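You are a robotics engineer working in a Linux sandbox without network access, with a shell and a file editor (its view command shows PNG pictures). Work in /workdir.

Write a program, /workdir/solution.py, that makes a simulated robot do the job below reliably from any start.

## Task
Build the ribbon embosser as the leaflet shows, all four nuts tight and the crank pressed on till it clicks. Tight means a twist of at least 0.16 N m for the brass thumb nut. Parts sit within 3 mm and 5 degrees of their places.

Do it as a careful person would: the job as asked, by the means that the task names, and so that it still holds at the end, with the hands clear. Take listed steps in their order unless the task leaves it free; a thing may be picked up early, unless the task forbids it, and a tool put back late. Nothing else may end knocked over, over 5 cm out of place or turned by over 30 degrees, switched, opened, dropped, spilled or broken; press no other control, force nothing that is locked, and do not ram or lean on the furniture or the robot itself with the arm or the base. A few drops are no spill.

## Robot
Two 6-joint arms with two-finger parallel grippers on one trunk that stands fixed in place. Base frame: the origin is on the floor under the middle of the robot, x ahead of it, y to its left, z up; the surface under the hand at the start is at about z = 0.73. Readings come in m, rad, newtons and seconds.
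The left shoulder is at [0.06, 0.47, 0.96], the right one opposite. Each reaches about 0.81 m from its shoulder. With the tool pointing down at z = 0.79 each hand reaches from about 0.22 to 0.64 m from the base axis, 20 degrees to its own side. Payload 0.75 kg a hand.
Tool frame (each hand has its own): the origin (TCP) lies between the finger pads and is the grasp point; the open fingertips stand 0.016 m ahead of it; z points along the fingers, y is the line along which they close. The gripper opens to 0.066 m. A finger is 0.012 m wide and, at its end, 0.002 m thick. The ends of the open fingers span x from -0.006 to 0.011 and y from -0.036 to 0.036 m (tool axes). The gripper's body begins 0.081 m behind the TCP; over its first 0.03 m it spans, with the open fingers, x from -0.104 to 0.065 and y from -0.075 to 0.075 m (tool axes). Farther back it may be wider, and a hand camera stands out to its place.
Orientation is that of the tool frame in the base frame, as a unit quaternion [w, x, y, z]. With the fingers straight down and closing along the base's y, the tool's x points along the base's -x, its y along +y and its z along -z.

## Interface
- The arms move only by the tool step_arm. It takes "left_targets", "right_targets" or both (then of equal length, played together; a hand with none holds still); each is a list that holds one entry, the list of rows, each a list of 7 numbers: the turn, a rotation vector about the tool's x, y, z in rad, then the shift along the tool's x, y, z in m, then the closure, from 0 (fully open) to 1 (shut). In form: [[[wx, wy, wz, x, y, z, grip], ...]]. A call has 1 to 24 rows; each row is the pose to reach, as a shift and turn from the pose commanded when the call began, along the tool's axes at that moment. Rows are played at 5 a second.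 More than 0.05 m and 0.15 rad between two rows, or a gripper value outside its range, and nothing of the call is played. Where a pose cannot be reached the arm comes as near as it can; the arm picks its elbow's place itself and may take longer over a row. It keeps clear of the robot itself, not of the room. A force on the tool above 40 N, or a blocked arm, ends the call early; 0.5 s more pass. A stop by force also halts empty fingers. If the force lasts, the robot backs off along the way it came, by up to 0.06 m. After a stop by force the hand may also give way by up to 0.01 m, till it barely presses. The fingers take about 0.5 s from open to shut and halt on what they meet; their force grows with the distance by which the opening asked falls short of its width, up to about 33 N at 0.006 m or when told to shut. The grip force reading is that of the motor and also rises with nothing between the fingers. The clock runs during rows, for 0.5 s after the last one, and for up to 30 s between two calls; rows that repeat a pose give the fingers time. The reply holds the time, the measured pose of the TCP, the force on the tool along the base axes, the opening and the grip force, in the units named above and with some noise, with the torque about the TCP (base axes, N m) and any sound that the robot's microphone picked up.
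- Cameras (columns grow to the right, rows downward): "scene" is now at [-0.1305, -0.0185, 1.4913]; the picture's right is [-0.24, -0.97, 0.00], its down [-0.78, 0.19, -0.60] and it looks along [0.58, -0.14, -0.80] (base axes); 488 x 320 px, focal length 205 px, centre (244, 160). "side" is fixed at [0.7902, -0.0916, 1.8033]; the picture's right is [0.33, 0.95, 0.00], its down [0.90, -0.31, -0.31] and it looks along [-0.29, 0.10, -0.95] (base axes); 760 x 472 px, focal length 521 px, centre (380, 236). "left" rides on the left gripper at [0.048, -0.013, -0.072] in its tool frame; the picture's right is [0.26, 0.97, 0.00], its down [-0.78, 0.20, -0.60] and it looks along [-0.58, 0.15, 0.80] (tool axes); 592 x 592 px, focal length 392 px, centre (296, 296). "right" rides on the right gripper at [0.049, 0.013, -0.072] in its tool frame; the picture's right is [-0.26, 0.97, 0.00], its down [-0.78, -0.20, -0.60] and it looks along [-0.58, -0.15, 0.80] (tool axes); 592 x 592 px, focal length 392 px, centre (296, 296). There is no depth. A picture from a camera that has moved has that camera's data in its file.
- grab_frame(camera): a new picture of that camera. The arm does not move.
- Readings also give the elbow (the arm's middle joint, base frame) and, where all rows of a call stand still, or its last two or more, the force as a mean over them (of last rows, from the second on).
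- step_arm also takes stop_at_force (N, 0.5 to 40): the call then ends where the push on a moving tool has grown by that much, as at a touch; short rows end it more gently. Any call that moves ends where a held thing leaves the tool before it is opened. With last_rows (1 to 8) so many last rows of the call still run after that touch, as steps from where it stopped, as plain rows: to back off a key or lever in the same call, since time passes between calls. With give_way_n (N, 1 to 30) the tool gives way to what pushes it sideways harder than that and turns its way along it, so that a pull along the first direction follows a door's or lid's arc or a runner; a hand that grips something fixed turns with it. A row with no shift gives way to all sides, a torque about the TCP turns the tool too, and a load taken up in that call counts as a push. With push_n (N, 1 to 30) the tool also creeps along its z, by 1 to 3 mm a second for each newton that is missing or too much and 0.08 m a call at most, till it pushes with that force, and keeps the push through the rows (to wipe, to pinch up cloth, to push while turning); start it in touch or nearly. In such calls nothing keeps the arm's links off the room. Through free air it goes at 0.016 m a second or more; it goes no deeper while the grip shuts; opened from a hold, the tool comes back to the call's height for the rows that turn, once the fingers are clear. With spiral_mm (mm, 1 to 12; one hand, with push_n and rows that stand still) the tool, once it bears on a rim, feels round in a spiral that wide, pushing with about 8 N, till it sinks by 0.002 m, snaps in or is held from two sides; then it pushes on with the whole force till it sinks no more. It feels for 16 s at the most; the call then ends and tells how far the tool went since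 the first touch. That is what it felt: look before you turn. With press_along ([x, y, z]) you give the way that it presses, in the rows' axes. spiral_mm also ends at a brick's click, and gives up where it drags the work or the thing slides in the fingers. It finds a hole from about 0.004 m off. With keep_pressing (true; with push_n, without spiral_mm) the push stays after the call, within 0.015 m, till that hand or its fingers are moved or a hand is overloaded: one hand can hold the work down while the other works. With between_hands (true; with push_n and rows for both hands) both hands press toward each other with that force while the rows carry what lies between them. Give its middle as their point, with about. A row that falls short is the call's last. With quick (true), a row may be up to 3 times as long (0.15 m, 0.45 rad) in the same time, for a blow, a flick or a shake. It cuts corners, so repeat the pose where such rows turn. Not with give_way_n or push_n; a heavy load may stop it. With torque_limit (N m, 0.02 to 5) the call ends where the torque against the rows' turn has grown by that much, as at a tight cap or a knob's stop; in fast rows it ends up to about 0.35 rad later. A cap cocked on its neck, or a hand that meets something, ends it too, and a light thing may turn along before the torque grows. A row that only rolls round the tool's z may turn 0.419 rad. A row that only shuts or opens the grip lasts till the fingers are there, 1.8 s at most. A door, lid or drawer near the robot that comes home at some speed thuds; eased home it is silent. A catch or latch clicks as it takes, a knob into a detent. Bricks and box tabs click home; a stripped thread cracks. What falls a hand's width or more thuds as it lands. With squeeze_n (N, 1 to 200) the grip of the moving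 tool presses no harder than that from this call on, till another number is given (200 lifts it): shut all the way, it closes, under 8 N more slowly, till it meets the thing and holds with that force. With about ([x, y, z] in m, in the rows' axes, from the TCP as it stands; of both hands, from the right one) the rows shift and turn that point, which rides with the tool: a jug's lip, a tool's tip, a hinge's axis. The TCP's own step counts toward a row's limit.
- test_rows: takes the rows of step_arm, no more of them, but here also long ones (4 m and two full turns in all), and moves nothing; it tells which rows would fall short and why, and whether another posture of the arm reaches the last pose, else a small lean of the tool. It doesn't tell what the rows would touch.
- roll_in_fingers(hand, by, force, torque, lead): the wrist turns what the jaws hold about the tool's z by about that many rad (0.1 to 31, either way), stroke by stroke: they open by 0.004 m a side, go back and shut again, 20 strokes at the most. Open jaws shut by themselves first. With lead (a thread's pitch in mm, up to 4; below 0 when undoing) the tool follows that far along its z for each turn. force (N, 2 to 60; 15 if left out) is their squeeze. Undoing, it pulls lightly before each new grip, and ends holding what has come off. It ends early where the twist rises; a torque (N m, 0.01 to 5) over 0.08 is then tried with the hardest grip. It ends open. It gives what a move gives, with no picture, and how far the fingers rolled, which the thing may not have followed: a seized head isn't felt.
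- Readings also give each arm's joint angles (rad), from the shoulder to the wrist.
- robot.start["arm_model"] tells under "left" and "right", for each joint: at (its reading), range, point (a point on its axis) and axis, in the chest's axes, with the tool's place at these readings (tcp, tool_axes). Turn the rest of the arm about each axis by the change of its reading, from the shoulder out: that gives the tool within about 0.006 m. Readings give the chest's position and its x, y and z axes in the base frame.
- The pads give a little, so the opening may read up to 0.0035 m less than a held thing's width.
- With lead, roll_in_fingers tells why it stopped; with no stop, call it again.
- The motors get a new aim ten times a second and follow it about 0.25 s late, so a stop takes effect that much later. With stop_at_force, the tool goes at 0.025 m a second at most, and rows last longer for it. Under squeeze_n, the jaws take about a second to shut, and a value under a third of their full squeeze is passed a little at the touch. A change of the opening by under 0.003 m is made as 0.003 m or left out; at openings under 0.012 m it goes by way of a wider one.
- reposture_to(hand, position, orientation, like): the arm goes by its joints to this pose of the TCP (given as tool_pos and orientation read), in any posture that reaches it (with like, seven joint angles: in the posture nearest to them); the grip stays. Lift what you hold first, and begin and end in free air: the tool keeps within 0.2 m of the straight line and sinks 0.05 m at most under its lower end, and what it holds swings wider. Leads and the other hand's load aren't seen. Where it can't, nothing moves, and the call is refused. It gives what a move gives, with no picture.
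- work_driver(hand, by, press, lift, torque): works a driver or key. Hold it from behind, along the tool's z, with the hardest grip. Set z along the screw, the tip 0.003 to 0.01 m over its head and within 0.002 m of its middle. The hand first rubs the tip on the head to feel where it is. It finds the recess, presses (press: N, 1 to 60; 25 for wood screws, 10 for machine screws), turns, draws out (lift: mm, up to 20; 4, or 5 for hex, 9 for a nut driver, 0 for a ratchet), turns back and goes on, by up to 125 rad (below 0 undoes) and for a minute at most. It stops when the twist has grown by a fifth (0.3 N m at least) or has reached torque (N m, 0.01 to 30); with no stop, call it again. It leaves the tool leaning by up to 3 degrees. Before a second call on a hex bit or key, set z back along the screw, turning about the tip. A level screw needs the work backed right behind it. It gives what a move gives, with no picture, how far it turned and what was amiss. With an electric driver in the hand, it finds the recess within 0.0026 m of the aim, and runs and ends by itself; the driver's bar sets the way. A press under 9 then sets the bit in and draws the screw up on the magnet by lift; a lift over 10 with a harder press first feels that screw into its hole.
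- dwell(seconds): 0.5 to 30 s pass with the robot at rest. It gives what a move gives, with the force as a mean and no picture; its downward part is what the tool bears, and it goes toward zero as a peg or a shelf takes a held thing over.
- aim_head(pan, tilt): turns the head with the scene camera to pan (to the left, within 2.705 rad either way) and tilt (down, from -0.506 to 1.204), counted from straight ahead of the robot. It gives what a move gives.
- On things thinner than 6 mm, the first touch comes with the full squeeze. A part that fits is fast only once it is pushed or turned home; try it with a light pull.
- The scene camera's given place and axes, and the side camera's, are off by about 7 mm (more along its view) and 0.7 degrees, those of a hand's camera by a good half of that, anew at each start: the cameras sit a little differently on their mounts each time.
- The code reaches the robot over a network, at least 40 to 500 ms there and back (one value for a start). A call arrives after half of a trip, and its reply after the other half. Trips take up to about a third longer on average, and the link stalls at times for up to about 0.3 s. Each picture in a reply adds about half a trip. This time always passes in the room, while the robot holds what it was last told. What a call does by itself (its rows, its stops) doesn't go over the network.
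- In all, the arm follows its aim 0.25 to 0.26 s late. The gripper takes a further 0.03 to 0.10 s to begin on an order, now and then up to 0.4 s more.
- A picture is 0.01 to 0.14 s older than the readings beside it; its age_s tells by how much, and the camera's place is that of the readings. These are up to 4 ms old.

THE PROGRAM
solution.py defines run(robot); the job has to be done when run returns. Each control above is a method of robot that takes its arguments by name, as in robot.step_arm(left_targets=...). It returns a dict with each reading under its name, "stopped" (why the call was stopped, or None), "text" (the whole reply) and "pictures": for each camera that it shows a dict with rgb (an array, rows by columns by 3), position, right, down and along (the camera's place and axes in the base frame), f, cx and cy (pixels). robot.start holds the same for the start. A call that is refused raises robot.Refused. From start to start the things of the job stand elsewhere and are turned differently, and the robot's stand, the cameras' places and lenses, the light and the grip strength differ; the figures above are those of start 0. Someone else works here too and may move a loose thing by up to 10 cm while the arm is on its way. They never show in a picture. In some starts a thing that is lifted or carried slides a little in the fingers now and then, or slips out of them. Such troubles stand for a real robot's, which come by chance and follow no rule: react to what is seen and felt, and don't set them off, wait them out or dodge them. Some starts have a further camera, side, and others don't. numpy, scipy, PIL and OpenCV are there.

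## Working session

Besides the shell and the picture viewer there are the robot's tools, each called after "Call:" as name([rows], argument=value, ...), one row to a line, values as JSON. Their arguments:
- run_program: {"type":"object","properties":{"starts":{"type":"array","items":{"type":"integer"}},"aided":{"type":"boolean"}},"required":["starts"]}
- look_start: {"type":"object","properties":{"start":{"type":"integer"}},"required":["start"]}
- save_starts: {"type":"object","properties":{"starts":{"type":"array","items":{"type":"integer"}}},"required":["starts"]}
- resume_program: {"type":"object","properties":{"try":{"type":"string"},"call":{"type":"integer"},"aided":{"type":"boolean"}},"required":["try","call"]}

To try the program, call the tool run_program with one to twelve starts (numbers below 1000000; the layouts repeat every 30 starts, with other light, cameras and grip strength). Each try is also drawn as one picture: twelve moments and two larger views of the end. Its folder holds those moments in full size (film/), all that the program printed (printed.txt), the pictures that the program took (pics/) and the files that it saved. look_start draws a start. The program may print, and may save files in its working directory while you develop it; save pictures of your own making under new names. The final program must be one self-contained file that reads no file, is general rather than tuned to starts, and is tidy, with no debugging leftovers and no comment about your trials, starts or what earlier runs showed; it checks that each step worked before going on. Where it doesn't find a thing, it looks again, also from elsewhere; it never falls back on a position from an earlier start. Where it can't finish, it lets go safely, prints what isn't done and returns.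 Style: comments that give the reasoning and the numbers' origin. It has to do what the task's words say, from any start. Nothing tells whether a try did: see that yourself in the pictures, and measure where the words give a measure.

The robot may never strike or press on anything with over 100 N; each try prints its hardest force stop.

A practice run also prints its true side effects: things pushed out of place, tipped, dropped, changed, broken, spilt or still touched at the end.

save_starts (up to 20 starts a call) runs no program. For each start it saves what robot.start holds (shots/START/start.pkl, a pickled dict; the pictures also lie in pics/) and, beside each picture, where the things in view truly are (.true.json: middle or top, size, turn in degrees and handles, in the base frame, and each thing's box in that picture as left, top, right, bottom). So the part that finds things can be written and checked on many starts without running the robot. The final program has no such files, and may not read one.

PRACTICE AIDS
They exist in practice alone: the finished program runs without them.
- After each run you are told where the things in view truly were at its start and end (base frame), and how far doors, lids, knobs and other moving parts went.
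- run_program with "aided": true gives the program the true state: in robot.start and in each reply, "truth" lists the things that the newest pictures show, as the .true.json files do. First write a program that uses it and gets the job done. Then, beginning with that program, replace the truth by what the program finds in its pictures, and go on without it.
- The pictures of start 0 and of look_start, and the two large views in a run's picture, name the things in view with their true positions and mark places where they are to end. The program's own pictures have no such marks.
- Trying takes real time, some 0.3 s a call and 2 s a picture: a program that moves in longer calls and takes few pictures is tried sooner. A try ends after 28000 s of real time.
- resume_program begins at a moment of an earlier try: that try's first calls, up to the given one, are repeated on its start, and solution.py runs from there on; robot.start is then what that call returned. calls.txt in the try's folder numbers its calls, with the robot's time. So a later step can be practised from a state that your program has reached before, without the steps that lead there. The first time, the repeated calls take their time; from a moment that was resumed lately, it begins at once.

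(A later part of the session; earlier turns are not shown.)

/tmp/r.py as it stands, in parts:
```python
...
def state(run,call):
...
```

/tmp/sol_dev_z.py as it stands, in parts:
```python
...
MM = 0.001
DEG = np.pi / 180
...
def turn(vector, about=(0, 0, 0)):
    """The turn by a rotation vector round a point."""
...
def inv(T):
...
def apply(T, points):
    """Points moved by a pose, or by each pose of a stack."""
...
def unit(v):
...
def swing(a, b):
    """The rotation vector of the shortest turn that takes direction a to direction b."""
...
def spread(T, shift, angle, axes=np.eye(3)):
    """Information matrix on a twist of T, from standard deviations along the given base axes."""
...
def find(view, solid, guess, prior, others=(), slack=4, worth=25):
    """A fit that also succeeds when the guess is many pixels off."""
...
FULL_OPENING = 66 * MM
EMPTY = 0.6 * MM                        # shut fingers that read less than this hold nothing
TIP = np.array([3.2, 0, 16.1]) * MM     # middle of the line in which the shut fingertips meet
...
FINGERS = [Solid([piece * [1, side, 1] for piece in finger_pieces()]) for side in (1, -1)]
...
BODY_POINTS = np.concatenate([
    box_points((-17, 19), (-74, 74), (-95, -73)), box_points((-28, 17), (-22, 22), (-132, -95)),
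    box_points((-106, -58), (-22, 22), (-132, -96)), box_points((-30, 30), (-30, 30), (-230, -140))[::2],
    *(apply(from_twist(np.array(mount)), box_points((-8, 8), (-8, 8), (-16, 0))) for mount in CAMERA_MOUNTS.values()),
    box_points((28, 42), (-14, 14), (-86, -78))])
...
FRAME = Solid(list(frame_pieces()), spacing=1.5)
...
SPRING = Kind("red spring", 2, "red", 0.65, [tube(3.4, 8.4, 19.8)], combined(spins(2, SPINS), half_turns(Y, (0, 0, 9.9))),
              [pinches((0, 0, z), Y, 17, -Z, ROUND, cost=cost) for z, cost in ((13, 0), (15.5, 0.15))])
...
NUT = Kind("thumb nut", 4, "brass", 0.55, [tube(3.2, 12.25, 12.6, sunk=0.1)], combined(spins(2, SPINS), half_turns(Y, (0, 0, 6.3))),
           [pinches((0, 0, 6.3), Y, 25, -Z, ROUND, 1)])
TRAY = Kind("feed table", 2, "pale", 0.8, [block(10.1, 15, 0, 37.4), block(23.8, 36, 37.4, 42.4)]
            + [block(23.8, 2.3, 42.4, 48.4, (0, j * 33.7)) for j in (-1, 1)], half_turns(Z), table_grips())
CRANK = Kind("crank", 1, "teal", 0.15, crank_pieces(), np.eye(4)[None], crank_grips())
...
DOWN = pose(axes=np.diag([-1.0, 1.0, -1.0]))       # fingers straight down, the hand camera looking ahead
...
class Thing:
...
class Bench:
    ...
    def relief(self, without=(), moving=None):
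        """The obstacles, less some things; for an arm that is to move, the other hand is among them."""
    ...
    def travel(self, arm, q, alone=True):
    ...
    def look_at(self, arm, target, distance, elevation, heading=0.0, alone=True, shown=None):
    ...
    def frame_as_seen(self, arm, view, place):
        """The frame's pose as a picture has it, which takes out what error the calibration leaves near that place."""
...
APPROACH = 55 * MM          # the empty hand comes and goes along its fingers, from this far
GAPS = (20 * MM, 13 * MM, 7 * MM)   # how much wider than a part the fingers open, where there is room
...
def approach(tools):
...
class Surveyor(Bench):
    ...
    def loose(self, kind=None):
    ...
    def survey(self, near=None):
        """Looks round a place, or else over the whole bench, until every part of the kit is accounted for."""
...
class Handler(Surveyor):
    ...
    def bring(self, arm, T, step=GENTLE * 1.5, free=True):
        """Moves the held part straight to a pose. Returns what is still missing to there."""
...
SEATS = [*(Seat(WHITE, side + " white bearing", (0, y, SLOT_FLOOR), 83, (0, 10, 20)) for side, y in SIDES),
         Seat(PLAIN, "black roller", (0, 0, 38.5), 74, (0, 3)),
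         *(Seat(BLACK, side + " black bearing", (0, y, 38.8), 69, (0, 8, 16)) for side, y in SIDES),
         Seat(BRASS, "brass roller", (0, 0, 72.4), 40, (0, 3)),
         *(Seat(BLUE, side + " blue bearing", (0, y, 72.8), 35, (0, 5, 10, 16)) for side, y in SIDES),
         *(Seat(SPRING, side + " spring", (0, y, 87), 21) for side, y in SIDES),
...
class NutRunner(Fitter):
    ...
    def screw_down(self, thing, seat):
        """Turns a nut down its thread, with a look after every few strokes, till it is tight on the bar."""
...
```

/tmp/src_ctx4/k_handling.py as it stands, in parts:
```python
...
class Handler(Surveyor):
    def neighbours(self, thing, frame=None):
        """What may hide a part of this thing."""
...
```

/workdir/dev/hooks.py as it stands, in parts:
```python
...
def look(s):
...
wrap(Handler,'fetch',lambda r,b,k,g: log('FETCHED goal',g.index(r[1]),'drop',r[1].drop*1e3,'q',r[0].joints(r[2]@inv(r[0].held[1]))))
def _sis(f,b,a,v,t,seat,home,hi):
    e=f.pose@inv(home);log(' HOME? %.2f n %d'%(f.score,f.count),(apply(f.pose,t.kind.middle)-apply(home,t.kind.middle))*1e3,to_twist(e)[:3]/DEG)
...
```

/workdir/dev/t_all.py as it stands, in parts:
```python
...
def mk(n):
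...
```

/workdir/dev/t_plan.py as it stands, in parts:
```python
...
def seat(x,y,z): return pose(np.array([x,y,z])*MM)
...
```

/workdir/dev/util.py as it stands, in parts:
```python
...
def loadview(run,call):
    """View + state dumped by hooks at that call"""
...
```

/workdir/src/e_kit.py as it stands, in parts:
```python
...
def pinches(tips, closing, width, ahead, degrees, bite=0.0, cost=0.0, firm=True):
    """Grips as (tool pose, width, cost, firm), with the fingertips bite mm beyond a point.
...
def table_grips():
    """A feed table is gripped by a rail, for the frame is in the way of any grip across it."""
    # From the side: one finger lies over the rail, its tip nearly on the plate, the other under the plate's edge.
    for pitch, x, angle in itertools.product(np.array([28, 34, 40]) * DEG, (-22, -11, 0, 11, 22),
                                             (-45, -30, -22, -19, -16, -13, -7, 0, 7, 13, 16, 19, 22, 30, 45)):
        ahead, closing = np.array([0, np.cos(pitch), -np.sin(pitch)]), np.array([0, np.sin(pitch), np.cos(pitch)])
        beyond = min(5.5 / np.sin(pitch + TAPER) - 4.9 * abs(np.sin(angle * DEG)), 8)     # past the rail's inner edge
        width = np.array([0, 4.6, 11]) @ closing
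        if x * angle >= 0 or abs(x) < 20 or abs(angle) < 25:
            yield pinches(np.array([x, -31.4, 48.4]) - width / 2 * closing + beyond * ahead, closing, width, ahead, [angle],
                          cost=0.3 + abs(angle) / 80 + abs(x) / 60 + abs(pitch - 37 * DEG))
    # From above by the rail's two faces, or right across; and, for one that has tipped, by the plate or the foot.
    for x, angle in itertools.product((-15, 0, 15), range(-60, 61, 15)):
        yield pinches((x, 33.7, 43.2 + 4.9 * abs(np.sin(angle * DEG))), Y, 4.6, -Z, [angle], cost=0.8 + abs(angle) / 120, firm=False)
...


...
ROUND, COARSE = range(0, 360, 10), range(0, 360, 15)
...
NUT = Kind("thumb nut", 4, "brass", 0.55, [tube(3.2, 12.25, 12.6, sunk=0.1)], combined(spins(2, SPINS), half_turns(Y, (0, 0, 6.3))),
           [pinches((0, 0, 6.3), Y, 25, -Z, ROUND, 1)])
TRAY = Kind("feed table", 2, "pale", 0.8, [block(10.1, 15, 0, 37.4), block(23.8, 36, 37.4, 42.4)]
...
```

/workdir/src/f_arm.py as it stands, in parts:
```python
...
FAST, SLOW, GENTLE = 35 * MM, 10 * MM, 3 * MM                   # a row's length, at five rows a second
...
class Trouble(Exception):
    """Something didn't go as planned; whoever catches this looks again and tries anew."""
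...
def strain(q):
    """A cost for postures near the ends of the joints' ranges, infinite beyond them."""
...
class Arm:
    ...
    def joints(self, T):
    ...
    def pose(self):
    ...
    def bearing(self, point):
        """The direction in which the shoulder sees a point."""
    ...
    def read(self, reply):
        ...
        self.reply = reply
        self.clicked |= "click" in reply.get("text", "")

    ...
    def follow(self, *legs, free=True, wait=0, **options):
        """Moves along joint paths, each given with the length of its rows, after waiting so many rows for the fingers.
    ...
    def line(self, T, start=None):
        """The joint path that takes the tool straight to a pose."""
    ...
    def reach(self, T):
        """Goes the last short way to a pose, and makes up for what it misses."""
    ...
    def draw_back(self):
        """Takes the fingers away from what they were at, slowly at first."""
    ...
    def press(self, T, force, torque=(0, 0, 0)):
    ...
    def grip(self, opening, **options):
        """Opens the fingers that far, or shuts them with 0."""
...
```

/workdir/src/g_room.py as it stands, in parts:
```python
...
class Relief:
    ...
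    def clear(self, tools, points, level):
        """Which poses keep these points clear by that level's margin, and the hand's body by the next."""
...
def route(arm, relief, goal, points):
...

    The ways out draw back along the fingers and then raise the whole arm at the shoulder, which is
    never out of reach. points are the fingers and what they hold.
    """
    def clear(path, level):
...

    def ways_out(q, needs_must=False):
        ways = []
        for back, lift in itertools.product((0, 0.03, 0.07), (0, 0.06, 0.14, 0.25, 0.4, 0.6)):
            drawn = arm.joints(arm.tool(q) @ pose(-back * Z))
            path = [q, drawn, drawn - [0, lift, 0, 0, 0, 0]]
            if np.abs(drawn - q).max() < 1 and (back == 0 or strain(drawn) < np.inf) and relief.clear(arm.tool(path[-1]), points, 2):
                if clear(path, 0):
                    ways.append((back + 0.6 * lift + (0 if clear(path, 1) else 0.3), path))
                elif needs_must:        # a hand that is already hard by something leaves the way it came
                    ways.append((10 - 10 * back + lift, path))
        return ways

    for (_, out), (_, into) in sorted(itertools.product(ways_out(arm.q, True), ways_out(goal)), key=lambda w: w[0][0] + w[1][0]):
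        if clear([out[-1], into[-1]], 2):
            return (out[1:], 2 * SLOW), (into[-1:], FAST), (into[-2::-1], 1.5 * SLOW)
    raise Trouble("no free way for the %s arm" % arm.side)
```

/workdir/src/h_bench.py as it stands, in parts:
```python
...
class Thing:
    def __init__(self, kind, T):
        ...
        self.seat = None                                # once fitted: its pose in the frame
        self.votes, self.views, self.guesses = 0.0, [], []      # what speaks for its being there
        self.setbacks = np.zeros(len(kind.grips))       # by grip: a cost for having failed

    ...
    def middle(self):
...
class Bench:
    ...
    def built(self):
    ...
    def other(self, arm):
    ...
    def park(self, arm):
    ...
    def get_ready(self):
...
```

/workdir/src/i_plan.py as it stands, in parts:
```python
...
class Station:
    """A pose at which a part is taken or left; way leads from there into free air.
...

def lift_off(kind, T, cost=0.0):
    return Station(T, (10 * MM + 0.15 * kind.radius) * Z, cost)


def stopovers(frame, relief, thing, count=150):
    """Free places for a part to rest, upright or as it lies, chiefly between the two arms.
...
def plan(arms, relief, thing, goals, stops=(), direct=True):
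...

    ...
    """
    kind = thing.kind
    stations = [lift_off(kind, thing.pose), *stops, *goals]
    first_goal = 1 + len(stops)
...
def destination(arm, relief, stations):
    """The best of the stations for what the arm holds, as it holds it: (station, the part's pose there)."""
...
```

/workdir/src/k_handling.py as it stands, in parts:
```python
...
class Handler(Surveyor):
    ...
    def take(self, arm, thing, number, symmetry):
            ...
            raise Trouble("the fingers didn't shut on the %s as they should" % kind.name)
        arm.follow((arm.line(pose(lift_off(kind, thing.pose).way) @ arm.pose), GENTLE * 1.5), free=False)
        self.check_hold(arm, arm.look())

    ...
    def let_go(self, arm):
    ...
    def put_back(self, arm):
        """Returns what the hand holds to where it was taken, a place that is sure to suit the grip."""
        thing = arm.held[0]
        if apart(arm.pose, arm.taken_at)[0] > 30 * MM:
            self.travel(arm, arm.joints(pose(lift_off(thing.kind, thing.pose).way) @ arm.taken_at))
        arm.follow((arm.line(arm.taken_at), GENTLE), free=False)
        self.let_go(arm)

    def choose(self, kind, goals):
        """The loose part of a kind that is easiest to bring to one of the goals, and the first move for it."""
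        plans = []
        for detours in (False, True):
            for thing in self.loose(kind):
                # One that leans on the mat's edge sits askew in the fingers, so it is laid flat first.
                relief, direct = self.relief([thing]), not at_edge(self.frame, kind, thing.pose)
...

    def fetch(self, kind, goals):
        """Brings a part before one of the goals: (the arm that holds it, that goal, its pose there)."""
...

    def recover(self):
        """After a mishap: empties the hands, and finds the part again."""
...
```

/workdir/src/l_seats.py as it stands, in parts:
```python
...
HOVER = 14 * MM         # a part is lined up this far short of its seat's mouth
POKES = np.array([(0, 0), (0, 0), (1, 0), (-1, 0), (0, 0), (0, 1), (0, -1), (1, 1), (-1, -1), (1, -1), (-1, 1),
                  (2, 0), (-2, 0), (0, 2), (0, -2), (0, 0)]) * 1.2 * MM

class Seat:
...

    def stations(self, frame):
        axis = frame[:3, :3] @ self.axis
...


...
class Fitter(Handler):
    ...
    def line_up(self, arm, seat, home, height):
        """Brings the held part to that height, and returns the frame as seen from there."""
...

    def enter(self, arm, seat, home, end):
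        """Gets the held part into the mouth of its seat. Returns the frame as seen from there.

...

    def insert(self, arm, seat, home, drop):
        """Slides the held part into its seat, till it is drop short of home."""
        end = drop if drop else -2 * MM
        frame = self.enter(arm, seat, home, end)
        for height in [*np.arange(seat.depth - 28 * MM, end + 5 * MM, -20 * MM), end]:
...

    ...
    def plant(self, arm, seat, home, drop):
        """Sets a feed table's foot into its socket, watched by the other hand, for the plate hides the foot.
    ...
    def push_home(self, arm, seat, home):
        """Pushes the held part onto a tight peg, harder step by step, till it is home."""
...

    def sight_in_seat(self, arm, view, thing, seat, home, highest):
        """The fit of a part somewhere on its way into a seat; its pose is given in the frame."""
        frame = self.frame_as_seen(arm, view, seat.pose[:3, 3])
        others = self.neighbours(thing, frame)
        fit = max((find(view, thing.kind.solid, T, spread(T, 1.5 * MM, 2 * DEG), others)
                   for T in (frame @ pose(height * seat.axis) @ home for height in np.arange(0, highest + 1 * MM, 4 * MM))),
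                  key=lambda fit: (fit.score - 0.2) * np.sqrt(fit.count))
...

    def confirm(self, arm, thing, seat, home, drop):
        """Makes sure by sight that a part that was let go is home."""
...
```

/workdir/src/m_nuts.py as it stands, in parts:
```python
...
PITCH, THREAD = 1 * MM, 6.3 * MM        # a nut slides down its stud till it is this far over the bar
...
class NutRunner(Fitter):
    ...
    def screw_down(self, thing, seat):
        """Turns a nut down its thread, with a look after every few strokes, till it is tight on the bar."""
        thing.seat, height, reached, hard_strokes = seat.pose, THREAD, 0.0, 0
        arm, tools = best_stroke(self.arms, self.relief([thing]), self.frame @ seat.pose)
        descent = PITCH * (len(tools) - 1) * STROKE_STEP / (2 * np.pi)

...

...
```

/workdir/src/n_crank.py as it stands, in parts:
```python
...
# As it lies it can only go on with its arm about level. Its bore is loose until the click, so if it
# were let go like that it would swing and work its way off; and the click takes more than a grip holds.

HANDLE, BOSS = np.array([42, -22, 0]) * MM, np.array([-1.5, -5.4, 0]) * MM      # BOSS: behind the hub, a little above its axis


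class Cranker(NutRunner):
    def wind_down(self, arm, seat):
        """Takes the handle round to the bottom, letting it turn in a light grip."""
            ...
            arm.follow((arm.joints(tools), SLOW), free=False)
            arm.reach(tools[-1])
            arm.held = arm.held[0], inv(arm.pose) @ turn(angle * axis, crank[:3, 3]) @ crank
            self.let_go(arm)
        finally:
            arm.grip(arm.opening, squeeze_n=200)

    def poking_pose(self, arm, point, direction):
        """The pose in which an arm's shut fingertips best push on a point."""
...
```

View /workdir/runs/029_start24/film.png

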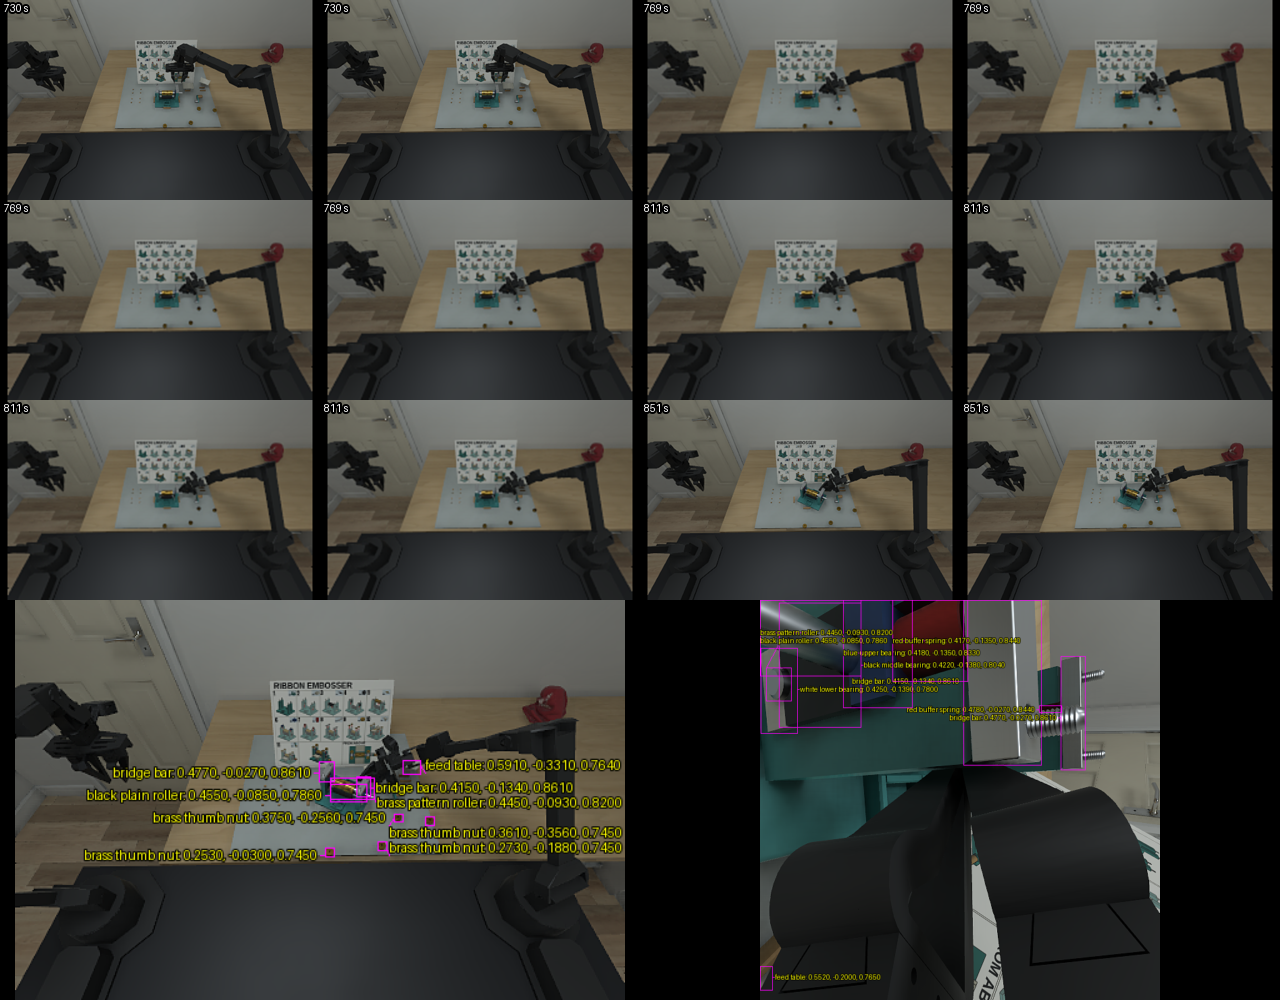

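```bash
cd /workdir
python3 - <<'E'
import re
def sub(f,a,b):
    s=open(f).read();assert s.count(a)==1,(f,a,s.count(a));open(f,'w').write(s.replace(a,b))
sub('src/f_arm.py','''self.clicked |= "click" in reply.get("text", "")''','''self.clicked |= any(sound in reply.get("text", "") for sound in ("click", "snap"))''')
sub('src/g_room.py','''    The ways out draw back along the fingers and then raise the whole arm at the shoulder, which is
    never out of reach. points are the fingers and what they hold.''','''    The ways out draw back along the fingers or rise straight up, and then raise the whole arm at
    the shoulder, which is never out of reach. points are the fingers and what they hold.''')
sub('src/g_room.py','''        ways = []
        for back, lift in itertools.product((0, 0.03, 0.07), (0, 0.06, 0.14, 0.25, 0.4, 0.6)):
            drawn = arm.joints(arm.tool(q) @ pose(-back * Z))
            path = [q, drawn, drawn - [0, lift, 0, 0, 0, 0]]
            if np.abs(drawn - q).max() < 1 and (back == 0 or strain(drawn) < np.inf) and relief.clear(arm.tool(path[-1]), points, 2):
                if clear(path, 0):
                    ways.append((back + 0.6 * lift + (0 if clear(path, 1) else 0.3), path))
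                elif needs_must:        # a hand that is already hard by something leaves the way it came
                    ways.append((10 - 10 * back + lift, path))
        return ways
''','''        ways = []
        for back, rise in ((0, 0), (0.03, 0), (0.07, 0), (0, 0.04), (0, 0.08), (0.02, 0.05)):
            drawn = arm.joints(pose(rise * Z) @ arm.tool(q) @ pose(-back * Z))
            if back + rise and (np.abs(drawn - q).max() > 1 or strain(drawn) == np.inf):
                continue
            for lift in (0, 0.06, 0.14, 0.25, 0.4, 0.6):
                path = [q, drawn, drawn - [0, lift, 0, 0, 0, 0]]
                if relief.clear(arm.tool(path[-1]), points, 2):
                    if clear(path, 0):
                        ways.append((back + rise + 0.6 * lift + (0 if clear(path, 1) else 0.3), path))
                    elif needs_must:    # a hand that is already hard by something leaves the way it came
                        ways.append((10 - 10 * (rise if arm.held else back) + lift, path))
        return ways
''')
sub('src/e_kit.py','''           [pinches((0, 0, 6.3), Y, 25, -Z, ROUND, 1)])''','''           [pinches((0, 0, 6.3), Y, 25, -Z, ROUND, bite, cost) for bite, cost in ((3, 0), (1, 0.3))])''')
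sub('src/e_kit.py','''    # From the side: one finger lies over the rail, its tip nearly on the plate, the other under the plate's edge.
''','''    # From the side: one finger lies over the rail, its tip nearly on the plate, the other under the plate's edge.
    # The line between the rail's corners leans by 23 degrees; a grip that is pitched far beyond that rolls it over.
''')
s=open('src/l_seats.py').read()
a=s.index('    def enter(');b=s.index('    def insert(')
s=s[:a]+'''    def enter(self, arm, seat, home):
        """Gets the held part into the mouth of its seat. Returns the frame as seen from there.

        Each move ends up to a millimetre or so aside, which is about what the chamfers forgive. So
        the part is tried lightly, lest it turn in the fingers, and if it lands on the rim, anew.
        """
        across = np.array([X, np.cross(seat.axis, X)])
        self.line_up(arm, seat, home, seat.depth + 9 * MM)
        for aside in POKES:
            frame = self.line_up(arm, seat, home, seat.depth + 5 * MM)
            axis, mouth = frame[:3, :3] @ seat.axis, frame @ pose(aside @ across + seat.depth * seat.axis) @ home
            for _ in range(3):
                if np.linalg.norm(np.cross(self.bring(arm, pose(3 * MM * axis) @ mouth, GENTLE), axis)) < 0.7 * MM:
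                    break
            self.bring(arm, pose(-4.5 * MM * axis) @ mouth, GENTLE, free=False)
            for force in (2.5, 5, None):
                if (mouth - arm.pose @ arm.held[1])[:3, 3] @ axis > 3.3 * MM:
                    return frame
                if force:
                    arm.press(arm.pose, -force * axis)
            self.bring(arm, pose(11 * MM * axis) @ mouth, free=False)
        raise Trouble("the %s doesn't go in" % seat.name)

'''+s[b:]
s=s.replace("frame = self.enter(arm, seat, home, end)","frame = self.enter(arm, seat, home)")
s=s.replace('''POKES = np.array([(0, 0), (0, 0), (1, 0), (-1, 0), (0, 0), (0, 1), (0, -1), (1, 1), (-1, -1), (1, -1), (-1, 1),
                  (2, 0), (-2, 0), (0, 2), (0, -2), (0, 0)]) * 1.2 * MM''','''POKES = np.array([(0, 0), (0, 0), (0, 0), (1, 0), (-1, 0), (0, 1), (0, -1), (0, 0), (1, 1), (-1, -1), (1, -1), (-1, 1)]) * 1.1 * MM''')
open('src/l_seats.py','w').write(s)

s=open('src/n_crank.py').read()
a=s.index('    def poking_pose(')
s=s[:a]+'''    def clamping_pose(self, arm, frame, boss):
        """The hand's pose for pinching the crank's boss and the near post together, and the width of that pinch.

        The closing line is slewed by 15 degrees, so that the outer finger reaches the hub's axis while
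        the inner one stays short of the bearing. The fingers pass under the bar and over the feed table.
        """
        options = []
        for lean in np.arange(50, 66, 5) * DEG:
            T = turn(15 * DEG * Z) @ turn(-lean * Y) @ DOWN
            corner = boss + [-2 * MM, 0, 1 * MM]
            width = (POST_EDGE - corner) @ T[:3, 1]
            T[:3, 3] = corner + T[:3, :3] @ (np.array([4.9 * MM, width / 2, 0]) - TIP)
            options.append((strain(arm.joints(approach(frame @ T))).max() + abs(lean - 55 * DEG), frame @ T, width))
        cost, tool, width = min(options, key=lambda option: option[0])
        if not np.isfinite(cost):
            raise Trouble("the %s hand can't reach round the crank" % arm.side)
        return tool, width

    def press_on(self, arm, thing, seat):
        """Squeezes the hanging crank onto its shaft till it clicks, the arm helping if need be."""
        arm.clicked, inward = False, self.frame[:3, 1]
        for _ in range(4):
            view = self.look_at(arm, thing.middle, 0.14, 45 * DEG, 20 * DEG)
            fit = self.sight_in_seat(arm, view, thing, seat, seat.pose, 12 * MM)
            if fit.score < 0.3:
                raise Trouble("the crank isn't seen on its shaft")
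            thing.pose = self.frame @ fit.pose
            tool, width = self.clamping_pose(arm, self.frame_as_seen(arm, view, seat.pose[:3, 3]), apply(fit.pose, BOSS))
            too_wide = width > FULL_OPENING - 4 * MM
            if too_wide:                # it is first nudged along with the back of the inner finger
                tool = pose(-(FULL_OPENING + 8 * MM) * tool[:3, 1]) @ tool
            self.travel(arm, arm.joints(tool @ pose(-APPROACH * Z)))
            arm.follow((arm.line(tool @ pose(-30 * MM * Z)), SLOW))
            arm.reach(tool)
            if too_wide:
                arm.follow((arm.line(pose((width - 48 * MM) * inward) @ tool), GENTLE), free=False)
            else:
                arm.grip(0)
                for force in (0, 5, 10):        # more, and the robot takes its arm for blocked
                    if not arm.clicked:
                        arm.press(arm.pose, force * inward)
                arm.press(arm.pose, 0 * inward)
                arm.grip(FULL_OPENING)
            arm.reach(tool)
            arm.draw_back()
            if arm.clicked:
                return
        raise Trouble("the crank doesn't click")
'''
s=s.replace('''HANDLE, BOSS = np.array([42, -22, 0]) * MM, np.array([-1.5, -5.4, 0]) * MM      # BOSS: behind the hub, a little above its axis
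''','''HANDLE, BOSS = np.array([42, -22, 0]) * MM, np.array([0, -5.4, 0]) * MM     # on the crank; the boss is behind the hub
POST_EDGE = np.array([-31, -56, 0]) * MM        # where the inner finger's face, less its taper, meets the near right post
''')
s=s.replace('''were let go like that it would swing and work its way off; and the click takes more than a grip holds.''','''were let go like that it would swing and work its way off. The click takes up to 25 N, more than a grip
# holds or the soft waist joint gives, so the gripper is used as a clamp.''')
s=s.replace("arm.reach(tools[-1])","arm.reach(pose(1.5 * MM * axis) @ tools[-1])")
open('src/n_crank.py','w').write(s)
E
sed -n 1,146p src/b_solid.py | grep -n "def \|class "
```

```text
6:def skin(rings, closed=False):
16:def loft(rings):
23:def block(half_x, half_y, z0, z1, at=(0, 0), bevel=0.0):
30:def slab(xs, lows, highs, y0, y1):
36:def turned(profile, at=(0, 0), sides=24):
44:def rod(radius, z0, z1, at=(0, 0), sides=24):
48:def along_y(piece):
52:def inside(triangles, points):
61:class Solid:
67:    def __init__(self, pieces, holes=(), spacing=1.0):
87:    def _proper(piece):
93:    def _edge_samples(piece, spacing):
110:    def _swallowed(samples, other):
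119:    def joined(members):
129:    def outline(self, eye):
136:def hidden(points, triangles):
```

```bash
cd /workdir; export OMP_NUM_THREADS=1; python3 - <<'E'
def sub(f,a,b):
    s=open(f).read();assert s.count(a)==1,(f,a,s.count(a));open(f,'w').write(s.replace(a,b))
sub('src/n_crank.py','''        options = []
        for lean in np.arange(50, 66, 5) * DEG:
            T = turn(15 * DEG * Z) @ turn(-lean * Y) @ DOWN
            corner = boss + [-2 * MM, 0, 1 * MM]
            width = (POST_EDGE - corner) @ T[:3, 1]
            T[:3, 3] = corner + T[:3, :3] @ (np.array([4.9 * MM, width / 2, 0]) - TIP)
            options.append((strain(arm.joints(approach(frame @ T))).max() + abs(lean - 55 * DEG), frame @ T, width))
        cost, tool, width = min(options, key=lambda option: option[0])
''','''        slew, corner, options = turn(15 * DEG * Z), boss + [-2 * MM, 0, 1 * MM], []        # the fingertip's upper corner leads
        width = (POST_EDGE - corner) @ slew[:3, 1]
        for lean in np.arange(45, 66, 5) * DEG:
            tool = (frame @ pose(corner) @ slew @ turn(-lean * Y) @ DOWN @ turn(np.pi * Z)
                    @ pose(-TIP - [4.9 * MM, width / 2, 0]))
            options.append((strain(arm.joints(approach(tool))).max() + abs(lean - 55 * DEG), tool))
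        cost, tool = min(options, key=lambda option: option[0])
''')
sub('src/n_crank.py','tool = pose(-(FULL_OPENING + 8 * MM) * tool[:3, 1]) @ tool','tool = tool @ pose((FULL_OPENING + 12 * MM) * Y)')
E
cat > /tmp/k.py <<'E'
import sys;sys.path.insert(0,'/workdir/dev')
from t_all import *
from scipy.spatial import cKDTree
def dense(solid,T):
    tr=apply(T,solid.triangles);rng=np.random.default_rng(0);ar=np.linalg.norm(np.cross(tr[:,1]-tr[:,0],tr[:,2]-tr[:,0]),axis=1)/2
    k=rng.choice(len(tr),int(ar.sum()/(0.5*MM)**2),p=ar/ar.sum());w=rng.dirichlet([1,1,1],len(k));return (tr[k]*w[...,None]).sum(1)
b=mk(0);a=b.arms[1]
items=[('frame',FRAME,np.eye(4))]+[(s.name,s.kind.solid,s.pose if s.kind is not CRANK else pose(-.004*Y)@s.pose) for s in SEATS]
trees=[(n,cKDTree(dense(s,T))) for n,s,T in items]
for fx,fy in((.557,0),(.457,-.15),(.457,.05),(.557,-.15),(.557,.05)):
    b.frame=pose([fx,fy,.7396]);tool,w=b.clamping_pose(a,b.frame,apply(items[-1][2],BOSS));print(fx,fy,w,'lean',np.arccos(-tool[2,2])/DEG,a.joints(tool),a.joints(tool@pose(-APPROACH*Z)))
T=inv(b.frame)@tool
for name,U,op in (('open',T,.066),('shut',T,w),('nudge',T@pose(.078*Y),.066)):
  for side,f in zip((1,-1),FINGERS):
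    P=dense(f,U@pose(side*op/2*Y));out=[]
    for n,t in trees:
        d=t.query(P,distance_upper_bound=.01)[0]
        if d.min()<.01: out.append('%s %.1f@%s'%(n,d.min()*1e3,(P[d.argmin()]*1e3).round()))
    print(name,side,out)
print(apply(T,BODY_POINTS)[:,2].min(),min(t.query(apply(T,BODY_POINTS))[0].min() for n,t in trees))
E
python3 /tmp/k.py
```

```text
0.557 0 0.057540710109746845 lean 54.99999999999999 [ 0.83  0.75  1.59 -1.72  0.46 -1.05] [ 0.89  0.59  1.77 -1.72  0.51 -1.01]
0.457 -0.15 0.057540710109746845 lean 54.99999999999999 [ 0.74  0.42  2.34 -2.46  0.64 -0.28] [ 0.82  0.24  2.49 -2.33  0.64 -0.36]
0.457 0.05 0.057540710109746845 lean 54.99999999999999 [ 1.08  0.71  1.67 -1.6   0.64 -0.99] [ 1.15  0.57  1.82 -1.54  0.69 -0.99]
0.557 -0.15 0.057540710109746845 lean 54.99999999999999 [ 0.55  0.55  2.03 -2.56  0.44 -0.36] [ 0.59  0.38  2.21 -2.5   0.46 -0.4 ]
0.557 0.05 0.057540710109746845 lean 54.99999999999999 [ 0.9   0.85  1.38 -1.46  0.51 -1.29] [ 0.96  0.69  1.58 -1.5   0.55 -1.21]
open 1 ['crank 4.1@[  -1. -112.   73.]']
open -1 ['frame 3.0@[-33. -51.  68.]', 'right black bearing 4.7@[-18. -48.  73.]', 'brass roller 9.1@[-18. -48.  73.]', 'right blue bearing 4.6@[-18. -48.  73.]']
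shut 1 ['brass roller 9.4@[  -2. -108.   73.]', 'crank 0.2@[  -2. -108.   73.]']
shut -1 ['frame 0.0@[-32. -55.  77.]', 'right black bearing 3.0@[-17. -52.  73.]', 'brass roller 9.1@[-17. -51.  74.]', 'right blue bearing 2.9@[-17. -52.  74.]']
nudge 1 []
nudge -1 []
0.04423267026157832 0.035137367103491336
```

```bash
cd /workdir; export OMP_NUM_THREADS=1; cat > /tmp/fp.py <<'E'
import sys;sys.path.insert(0,'/workdir/dev');sys.path.insert(0,'/tmp')
from r import *
d=glob.glob('/workdir/runs/021*')[0]
calls=sorted(int(f[-8:-4]) for f in glob.glob(d+'/view*.pkl'))
last=-1
for c in calls:
    try: b=state('021',c)
    except Exception as e: print(c,e);continue
    v=loadview('021',c);a=b.arms[v.d['side']=='right']
    n=sum(t.seat is not None for t in b.things)
    if n>=12: break
    seat=SEATS[n]
    if np.linalg.norm(a.pose[:3,3]-apply(b.frame,seat.pose[:3,3]))>0.2: continue
    if a.held and (last==n): continue
    if a.held: last=n
    t=Thing(seat.kind,b.frame@seat.pose)
    if not a.held: b.things=[x for x in b.things if x.seat is not None or np.linalg.norm(x.middle-t.middle)>.02]
    f=b.sight_in_seat(a,v,t,seat,seat.pose,8*MM)
    print(c,seat.name,'held' if a.held else 'free','%.2f %.2f n %d'%(f.score,f.weakest,f.count),(f.pose[:3,3]-seat.pose[:3,3])*1e3)
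    if not a.held and n<11:
        for s2 in SEATS[n+1:n+3]:
            t2=Thing(s2.kind,b.frame@s2.pose);t.seat=seat.pose;b.things.append(t)
            f=b.sight_in_seat(a,v,t2,s2,s2.pose,s2.depth);b.things.pop()
            print('       empty',s2.name,'%.2f %.2f n %d'%(f.score,f.weakest,f.count),(f.pose[:3,3]-s2.pose[:3,3])*1e3)
E
python3 /tmp/fp.py 2>&1 | tail -70
```

```text
318 left bridge bar held 0.29 0.15 n 233 [ 5.57 -2.88  5.13]
327 left bridge bar free 0.88 0.84 n 185 [ 0.6   0.51 -0.22]
       empty right bridge bar 0.00 0.00 n 0 [0. 0. 0.]
       empty far left nut 0.18 0.16 n 154 [-2.03 -0.46  3.35]
329 right bridge bar free 0.00 0.00 n 0 [ 0. -0.  0.]
331 right bridge bar free 0.00 0.00 n 0 [ 0. -0.  0.]
337 right bridge bar held 0.00 0.00 n 0 [ 0. -0.  0.]
349 right bridge bar free 0.78 0.60 n 255 [-0.35 -0.25 -0.14]
```

```bash
cd /workdir; export OMP_NUM_THREADS=1; for r in 015 016 017 018 019 020; do echo $r $(ls runs/${r}*/view*.pkl 2>/dev/null | sed 's/.*view0*//;s/.pkl//' | sed -n '1p;$p'); done; sed -i "s/'021'/sys.argv[1]/g; s/'\/workdir\/runs\/021\*'/'\/workdir\/runs\/%s*'%sys.argv[1]/" /tmp/fp.py; for r in 018 019 020; do python3 /tmp/fp.py $r 2>&1 | grep -v " n 0 " | tail -50; done
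```

```text
015
016
017 247 346
018 288 306
019 269 303
020 247 338
288 left bridge bar free 0.20 0.13 n 86 [-0.91 -0.53 -2.02]
       empty right bridge bar 0.34 0.34 n 222 [-1.98 -1.34 -0.84]
       empty right bridge bar 0.36 0.29 n 137 [-0.39  1.79  9.  ]
       empty right bridge bar 0.41 0.13 n 141 [-0.93  2.78  2.64]
306 left bridge bar free 0.19 0.11 n 88 [-0.92 -0.54 -2.05]
       empty right bridge bar 0.34 0.32 n 225 [-1.97 -2.22 -0.41]
278 right spring held 0.21 0.18 n 124 [-1.42 -0.35  8.76]
274 left spring free 0.70 0.68 n 121 [-0.93  0.1   0.26]
       empty right spring 0.35 0.19 n 18 [-0.97  0.8   7.24]
       empty left bridge bar 0.44 0.38 n 273 [0.92 0.05 4.23]
288 right spring held 0.22 0.18 n 120 [-1.12  0.25  5.07]
304 right spring free 0.81 0.81 n 112 [-0.22 -1.29  0.02]
       empty left bridge bar 0.31 0.23 n 98 [ 4.2  -3.73 -6.  ]
       empty right bridge bar 0.37 0.34 n 283 [0.6  0.46 8.12]
318 left bridge bar held 0.33 0.21 n 229 [ 4.03 -2.6   9.52]
```

```bash
cd /workdir; grep -h "HOME?" runs/01[4-9]*/log.txt runs/02[0-1]*/log.txt | cut -c1-90 | head -30
python3 - <<'E'
def sub(f,a,b):
    s=open(f).read();assert s.count(a)==1,(f,a,s.count(a));open(f,'w').write(s.replace(a,b))
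sub('src/h_bench.py','''        self.votes, self.views''','''        self.way_out = None                             # if it has stuck in its seat: the way into free air
        self.votes, self.views''')
sub('src/i_plan.py','''def lift_off(kind, T, cost=0.0):
    return Station(T, (10 * MM + 0.15 * kind.radius) * Z, cost)
''','''def lift_off(kind, T, cost=0.0, way=None):
    return Station(T, (10 * MM + 0.15 * kind.radius) * Z if way is None else way, cost)
''')
sub('src/i_plan.py','stations = [lift_off(kind, thing.pose), *stops, *goals]','stations = [lift_off(kind, thing.pose, way=thing.way_out), *stops, *goals]')
sub('src/k_handling.py','''        arm.follow((arm.line(pose(lift_off(kind, thing.pose).way) @ arm.pose), GENTLE * 1.5), free=False)
''','''        arm.follow((arm.line(pose(lift_off(kind, thing.pose, way=thing.way_out).way) @ arm.pose), GENTLE * 1.5), free=False)
        if thing.way_out is not None:
            arm.taken_at, thing.way_out = None, None
''')
sub('src/k_handling.py','''        """Returns what the hand holds to where it was taken, a place that is sure to suit the grip."""
        thing = arm.held[0]
''','''        """Returns what the hand holds to where it was taken, a place that is sure to suit the grip."""
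        thing = arm.held[0]
        if arm.taken_at is None:        # it came out of its seat
            relief = self.relief()
            station, T = destination(arm, relief, stopovers(self.frame, relief, thing))
            if station is None:
                raise Trouble("there is no place to put the %s down" % thing.kind.name)
            arm.taken_at = T @ inv(arm.held[1])
''')
sub('src/k_handling.py','''            for thing in self.loose(kind):
                # One''','''            for thing in [t for t in self.loose(kind) if t.way_out is not None] or self.loose(kind):
                # One''')
s=open('src/k_handling.py').read()
a=s.index('    def recover(')
s=s[:a]+'''    def empty_hands(self):
        """After a mishap: puts back what is held, and gets both hands out of the way."""
        for arm in self.arms:
            if arm.held:
                arm.grip(0)
            if arm.held and arm.width < EMPTY:
                arm.held[0].pose, arm.held = arm.pose @ arm.held[1], None
            elif arm.held:
                self.put_back(arm)
        for arm in self.arms:
            self.park(arm)
'''
open('src/k_handling.py','w').write(s)

s=open('src/l_seats.py').read()
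a=s.index('    def confirm(')
s=s[:a]+'''    def inspect(self, arm, thing, seat, highest):
        """Looks for a part in its seat, up to some height, from several sides if need be.

        Returns its pose in the frame, or None. The frame's own edges make an empty seat score up to 0.44.
        """
        best = None
        for heading in (None, 0, 0.7, -0.7):
            thing.pose = self.frame @ seat.pose
            view = arm.look() if heading is None else self.look_at(arm, thing.middle, 0.15, 45 * DEG, heading)
            fit = self.sight_in_seat(arm, view, thing, seat, seat.pose, highest)
            if fit.score > 0.47 and fit.count > 60:
                if seat.takes(fit.pose):
                    return fit.pose
                best = fit if best is None or fit.score > best.score else best
        return best and best.pose
'''
s=s.replace('''    def stations(self, frame):''','''    def takes(self, T):
        """Whether a part at that pose in the frame is home: the task's 3 mm and 5 degrees, and less along the way in."""
        off = apply(T, self.kind.middle) - apply(self.pose, self.kind.middle)
        lean = np.linalg.norm(swing(T[:3, :3] @ self.pose[:3, :3].T @ self.axis, self.axis))
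        return abs(off @ self.axis) < 2.2 * MM and np.linalg.norm(off) < 3 * MM and lean < 5 * DEG

    def stations(self, frame):''')
s=s.replace('''    def sight_in_seat(self, arm, view, thing, seat, home, highest):''','''    def sight_in_seat(self, arm, view, thing, seat, highest):''')
s=s.replace('''for T in (frame @ pose(height * seat.axis) @ home for height in np.arange(0, highest + 1 * MM, 4 * MM))),''','''for T in (frame @ pose(height * seat.axis) @ seat.pose for height in np.arange(0, highest + 1 * MM, 4 * MM))),''')
s=s.replace("self.sight_in_seat(arm, view, thing, seat, seat.pose, highest)","self.sight_in_seat(arm, view, thing, seat, highest)")
open('src/l_seats.py','w').write(s)
sub('src/n_crank.py','thing, seat, seat.pose, 12 * MM)','thing, seat, 12 * MM)')
E
cat > src/z_run.py <<'E'


# ---------------------------------------------------------------- the job

ATTEMPTS = 7


class Builder(Cranker):
    def put_in(self, seat):
        """Fetches a part and lets go of it in its seat. Returns the arm that sees it best, and how high it may have stuck."""
        arm, station, T = self.fetch(seat.kind, seat.stations(self.frame))
        home = pose(-station.drop * seat.axis) @ inv(self.frame) @ T
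        try:
            if seat.kind is SPRING:
                self.push_home(arm, seat, home)
            elif seat.kind is TRAY:
                self.plant(arm, seat, home, station.drop)
            else:
                self.insert(arm, seat, home, station.drop)
        except Trouble:
            if arm.width > EMPTY:
                self.bring(arm, pose(station.way) @ T, free=False)
            raise
        if seat.kind is CRANK:
            self.wind_down(arm, seat)
        else:
            self.let_go(arm)
        self.busy_with.pose = self.frame @ seat.pose
        return self.other(arm) if seat.kind is TRAY else arm, station.drop + 8 * MM

    def finish(self, seat, arm, highest):
        """Does what is left to do for a part that is in its seat, and makes sure that it is home."""
        thing = self.busy_with
        if seat.kind is NUT:
            self.screw_down(thing, seat)
            return
        if seat.kind is CRANK:
            arm = self.arms[1]
            self.press_on(arm, thing, seat)
        T = self.inspect(arm, thing, seat, highest)
        if T is None or not seat.takes(T):
            raise Trouble("the %s isn't seen home" % seat.name)
        thing.seat = seat.pose

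    def recover(self, seat):
        """After a mishap: empties the hands and finds the part again. True if it can be finished where it is."""
        self.empty_hands()
        thing, near = self.busy_with, None
        if thing is not None:
            thing.seat, thing.way_out, thing.votes, near = None, None, 0, thing.middle
            if np.linalg.norm((near - apply(self.frame, seat.pose[:3, 3]))[:2]) < 40 * MM:
                T = self.inspect(self.arms[int(seat.pose[1, 3] <= 0)], thing, seat, seat.depth)
                if T is not None and (seat.takes(T) or seat.kind in (NUT, CRANK)):
                    return True
                if T is not None:
                    thing.pose = self.frame @ T
                    thing.way_out = (seat.depth + HOVER - (T - seat.pose)[:3, 3] @ seat.axis) * seat.axis
                    return False
            if thing.middle[2] > self.frame[2, 3] + thing.kind.radius:
                self.things.remove(thing)       # it has fallen
        self.busy_with = None
        self.survey(near)
        return False

    def fill(self, seat):
        """Fits one part, and starts over from what it then sees whenever something goes wrong."""
        for attempt in range(ATTEMPTS):
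            try:
                if attempt and self.recover(seat):
                    self.finish(seat, self.arms[int(seat.pose[1, 3] <= 0)], 0)
                else:
                    self.finish(seat, *self.put_in(seat))
                self.busy_with = None
                return
            except (Trouble, self.robot.Refused) as trouble:
                print("%s: %s" % (seat.name, trouble))
        raise Trouble("the %s can't be fitted" % seat.name)


def run(robot):
    builder, left = Builder(robot), list(SEATS)
    try:
        builder.get_ready()
        builder.survey()
        while left:
            builder.fill(left[0])
            del left[0]
    except (Trouble, robot.Refused) as trouble:
        print("Stopped, for %s. Not done: %s." % (trouble, ", ".join(seat.name for seat in left)))
    for _ in range(3):
        with contextlib.suppress(Trouble, robot.Refused):
            builder.empty_hands()
            break
    if not left:
        print("The embosser is built.")
E
sed -i 's/^wrap(Fitter,.sight_in_seat.,_sis)/wrap(Fitter,"sight_in_seat",_sis)/; s/def _sis(f,b,a,v,t,seat,home,hi):/def _sis(f,b,a,v,t,seat,hi):\n    home=seat.pose/; s/if l and .joints allow a turn. not in l/if l and "joints allow a turn" not in l and "stops so far" not in l/' dev/hooks.py; grep -n "_sis" -A2 dev/hooks.py | head; cat dev/smoke.py
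```

```text
74:def _sis(f,b,a,v,t,seat,hi):
75-    home=seat.pose
76-    e=f.pose@inv(home);log(' HOME? %.2f n %d'%(f.score,f.count),(apply(f.pose,t.kind.middle)-apply(home,t.kind.middle))*1e3,to_twist(e)[:3]/DEG)
77:wrap(Fitter,"sight_in_seat",_sis)
78-wrap(NutRunner,'gauge',lambda r,b,*a: log(' GAUGE %.1f'%(r[0]*1e3),r[1]*1e3,[(t['centre'],t['yaw']) for t in (b.robot.truth or []) if 'nut' in t['name'] and np.linalg.norm(t['centre']-apply(b.frame,a[2].pose[:3,3]))<0.025]))
79-_bs=best_stroke
# runs solution.py's run() up to the first robot call
import runpy,os,sys,traceback
os.makedirs('/tmp/smoke',exist_ok=True);os.chdir('/tmp/smoke')
class Done(BaseException): pass
class R:
    start={};Refused=KeyError
    def __getattr__(s,n):
        def f(**k): raise Done(n)
        return f
try: runpy.run_path('/workdir/solution.py')['run'](R())
except Done as e: print('smoke ok',e)
```

```bash
cd /workdir; export OMP_NUM_THREADS=1; python3 - <<'E'
def sub(f,a,b):
    s=open(f).read();assert s.count(a)==1,(f,a,s.count(a));open(f,'w').write(s.replace(a,b))
sub('src/l_seats.py','''        off = apply(T, self.kind.middle) - apply(self.pose, self.kind.middle)
        lean = np.linalg.norm(swing(T[:3, :3] @ self.pose[:3, :3].T @ self.axis, self.axis))
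''','''        own_axis = self.axis @ self.pose[:3, :3]
        centre = own_axis * (self.kind.middle @ own_axis)
        off, lean = apply(T, centre) - apply(self.pose, centre), np.linalg.norm(swing(T[:3, :3] @ own_axis, self.axis))
''')
sub('src/l_seats.py','''        others = self.neighbours(thing, frame)
        fit = max((find(view, thing.kind.solid, T, spread(T, 1.5 * MM, 2 * DEG), others)''','''        others, angles = self.neighbours(thing, frame), np.array([2, 8 if seat.kind is CRANK else 2, 2]) * DEG
        fit = max((find(view, thing.kind.solid, T, spread(T, 1.5 * MM, angles, frame[:3, :3]), others)''')
sub('src/m_nuts.py','''        thing.seat, height, reached, hard_strokes = seat.pose, THREAD, 0.0, 0
''','''        height = (apply(inv(self.frame), thing.middle) - apply(seat.pose, NUT.middle))[2]
        thing.seat, reached, hard_strokes = seat.pose, 0.0, 0
''')
sub('src/k_handling.py','''            elif arm.held:
                self.put_back(arm)
''','''            elif arm.held:
                self.put_back(arm)
            elif arm.opening == 0 and arm.width > EMPTY:        # shut on a part that is in the frame
                arm.grip(min(arm.width + GAPS[1], FULL_OPENING))
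                arm.draw_back()
''')
sub('src/z_run.py','''        try:
            if seat.kind is SPRING:''','''        self.arms[1].clicked = False
        try:
            if seat.kind is SPRING:''')
sub('src/z_run.py','''        except Trouble:
            if arm.width > EMPTY:
                self.bring(arm, pose(station.way) @ T, free=False)
            raise
        if seat.kind is CRANK:
            self.wind_down(arm, seat)
        else:
            self.let_go(arm)
        self.busy_with.pose = self.frame @ seat.pose
''','''            if seat.kind is CRANK:
                self.wind_down(arm)
        except Trouble:
            if arm.width > EMPTY:       # back out, the way it came
                now, axis = arm.pose @ arm.held[1], unit(station.way)
                self.bring(arm, pose(station.way - (now - T)[:3, 3] @ axis * axis) @ now, free=False)
            raise
        self.let_go(arm)
''')
sub('src/z_run.py','''                if T is not None and (seat.takes(T) or seat.kind in (NUT, CRANK)):
                    return True
                if T is not None:
                    thing.pose = self.frame @ T
''','''                if T is not None:
                    thing.pose = self.frame @ T
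                    if seat.takes(T) or seat.kind in (NUT, CRANK):
                        return True
''')
sub('src/n_crank.py','def wind_down(self, arm, seat):','def wind_down(self, arm):')
sub('src/n_crank.py','''            self.let_go(arm)
        finally:''','''        finally:''')
sub('src/n_crank.py','''        arm.clicked, inward = False, self.frame[:3, 1]
        for _ in range(4):
''','''        inward = self.frame[:3, 1]
        for _ in range(3):
            if arm.clicked:
                break
''')
sub('src/n_crank.py','''            if arm.clicked:
                return
        raise Trouble("the crank doesn't click")''','''        if not arm.clicked:
            raise Trouble("the crank doesn't click")''')
E
sed -n '/def wind_down/,/def clamping/p' src/n_crank.py
```

```text
    def wind_down(self, arm):
        """Takes the handle round to the bottom, letting it turn in a light grip."""
        tool, crank = arm.pose, arm.pose @ arm.held[1]
        axis, handle = self.frame[:3, 1], apply(crank, HANDLE)
        angle = np.arctan2(crank[:3, 0] @ self.frame[:3, 0], -crank[:3, 0] @ self.frame[:3, 2])
        relief, options = self.relief(), []
        for along in np.arange(-20 * DEG, angle, 10 * DEG):         # how far the hand turns with it
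            tools = np.array([turn(share * angle * axis, crank[:3, 3]) @ turn(share * (along - angle) * axis, handle) @ tool
                              for share in np.linspace(0, 1, 16)[1:]])
            whole = np.r_[tools, approach(tools[-1])]
            if relief.clear(whole, finger_points(arm.width + GAPS[1]), 0).all():
                options.append((strain(arm.joints(whole)).max() + 0.8 * (1 + tools[-1, 2, 2]) - 0.2 * along, tools))
        cost, tools = min(options, key=lambda option: option[0], default=(np.inf, None))
        if not np.isfinite(cost):
            raise Trouble("the hand has no room to turn the crank down")
        try:
            arm.grip(0, squeeze_n=4)
            arm.follow((arm.joints(tools), SLOW), free=False)
            arm.reach(pose(1.5 * MM * axis) @ tools[-1])
            arm.held = arm.held[0], inv(arm.pose) @ turn(angle * axis, crank[:3, 3]) @ crank
        finally:
            arm.grip(arm.opening, squeeze_n=200)

    def clamping_pose(self, arm, frame, boss):
```

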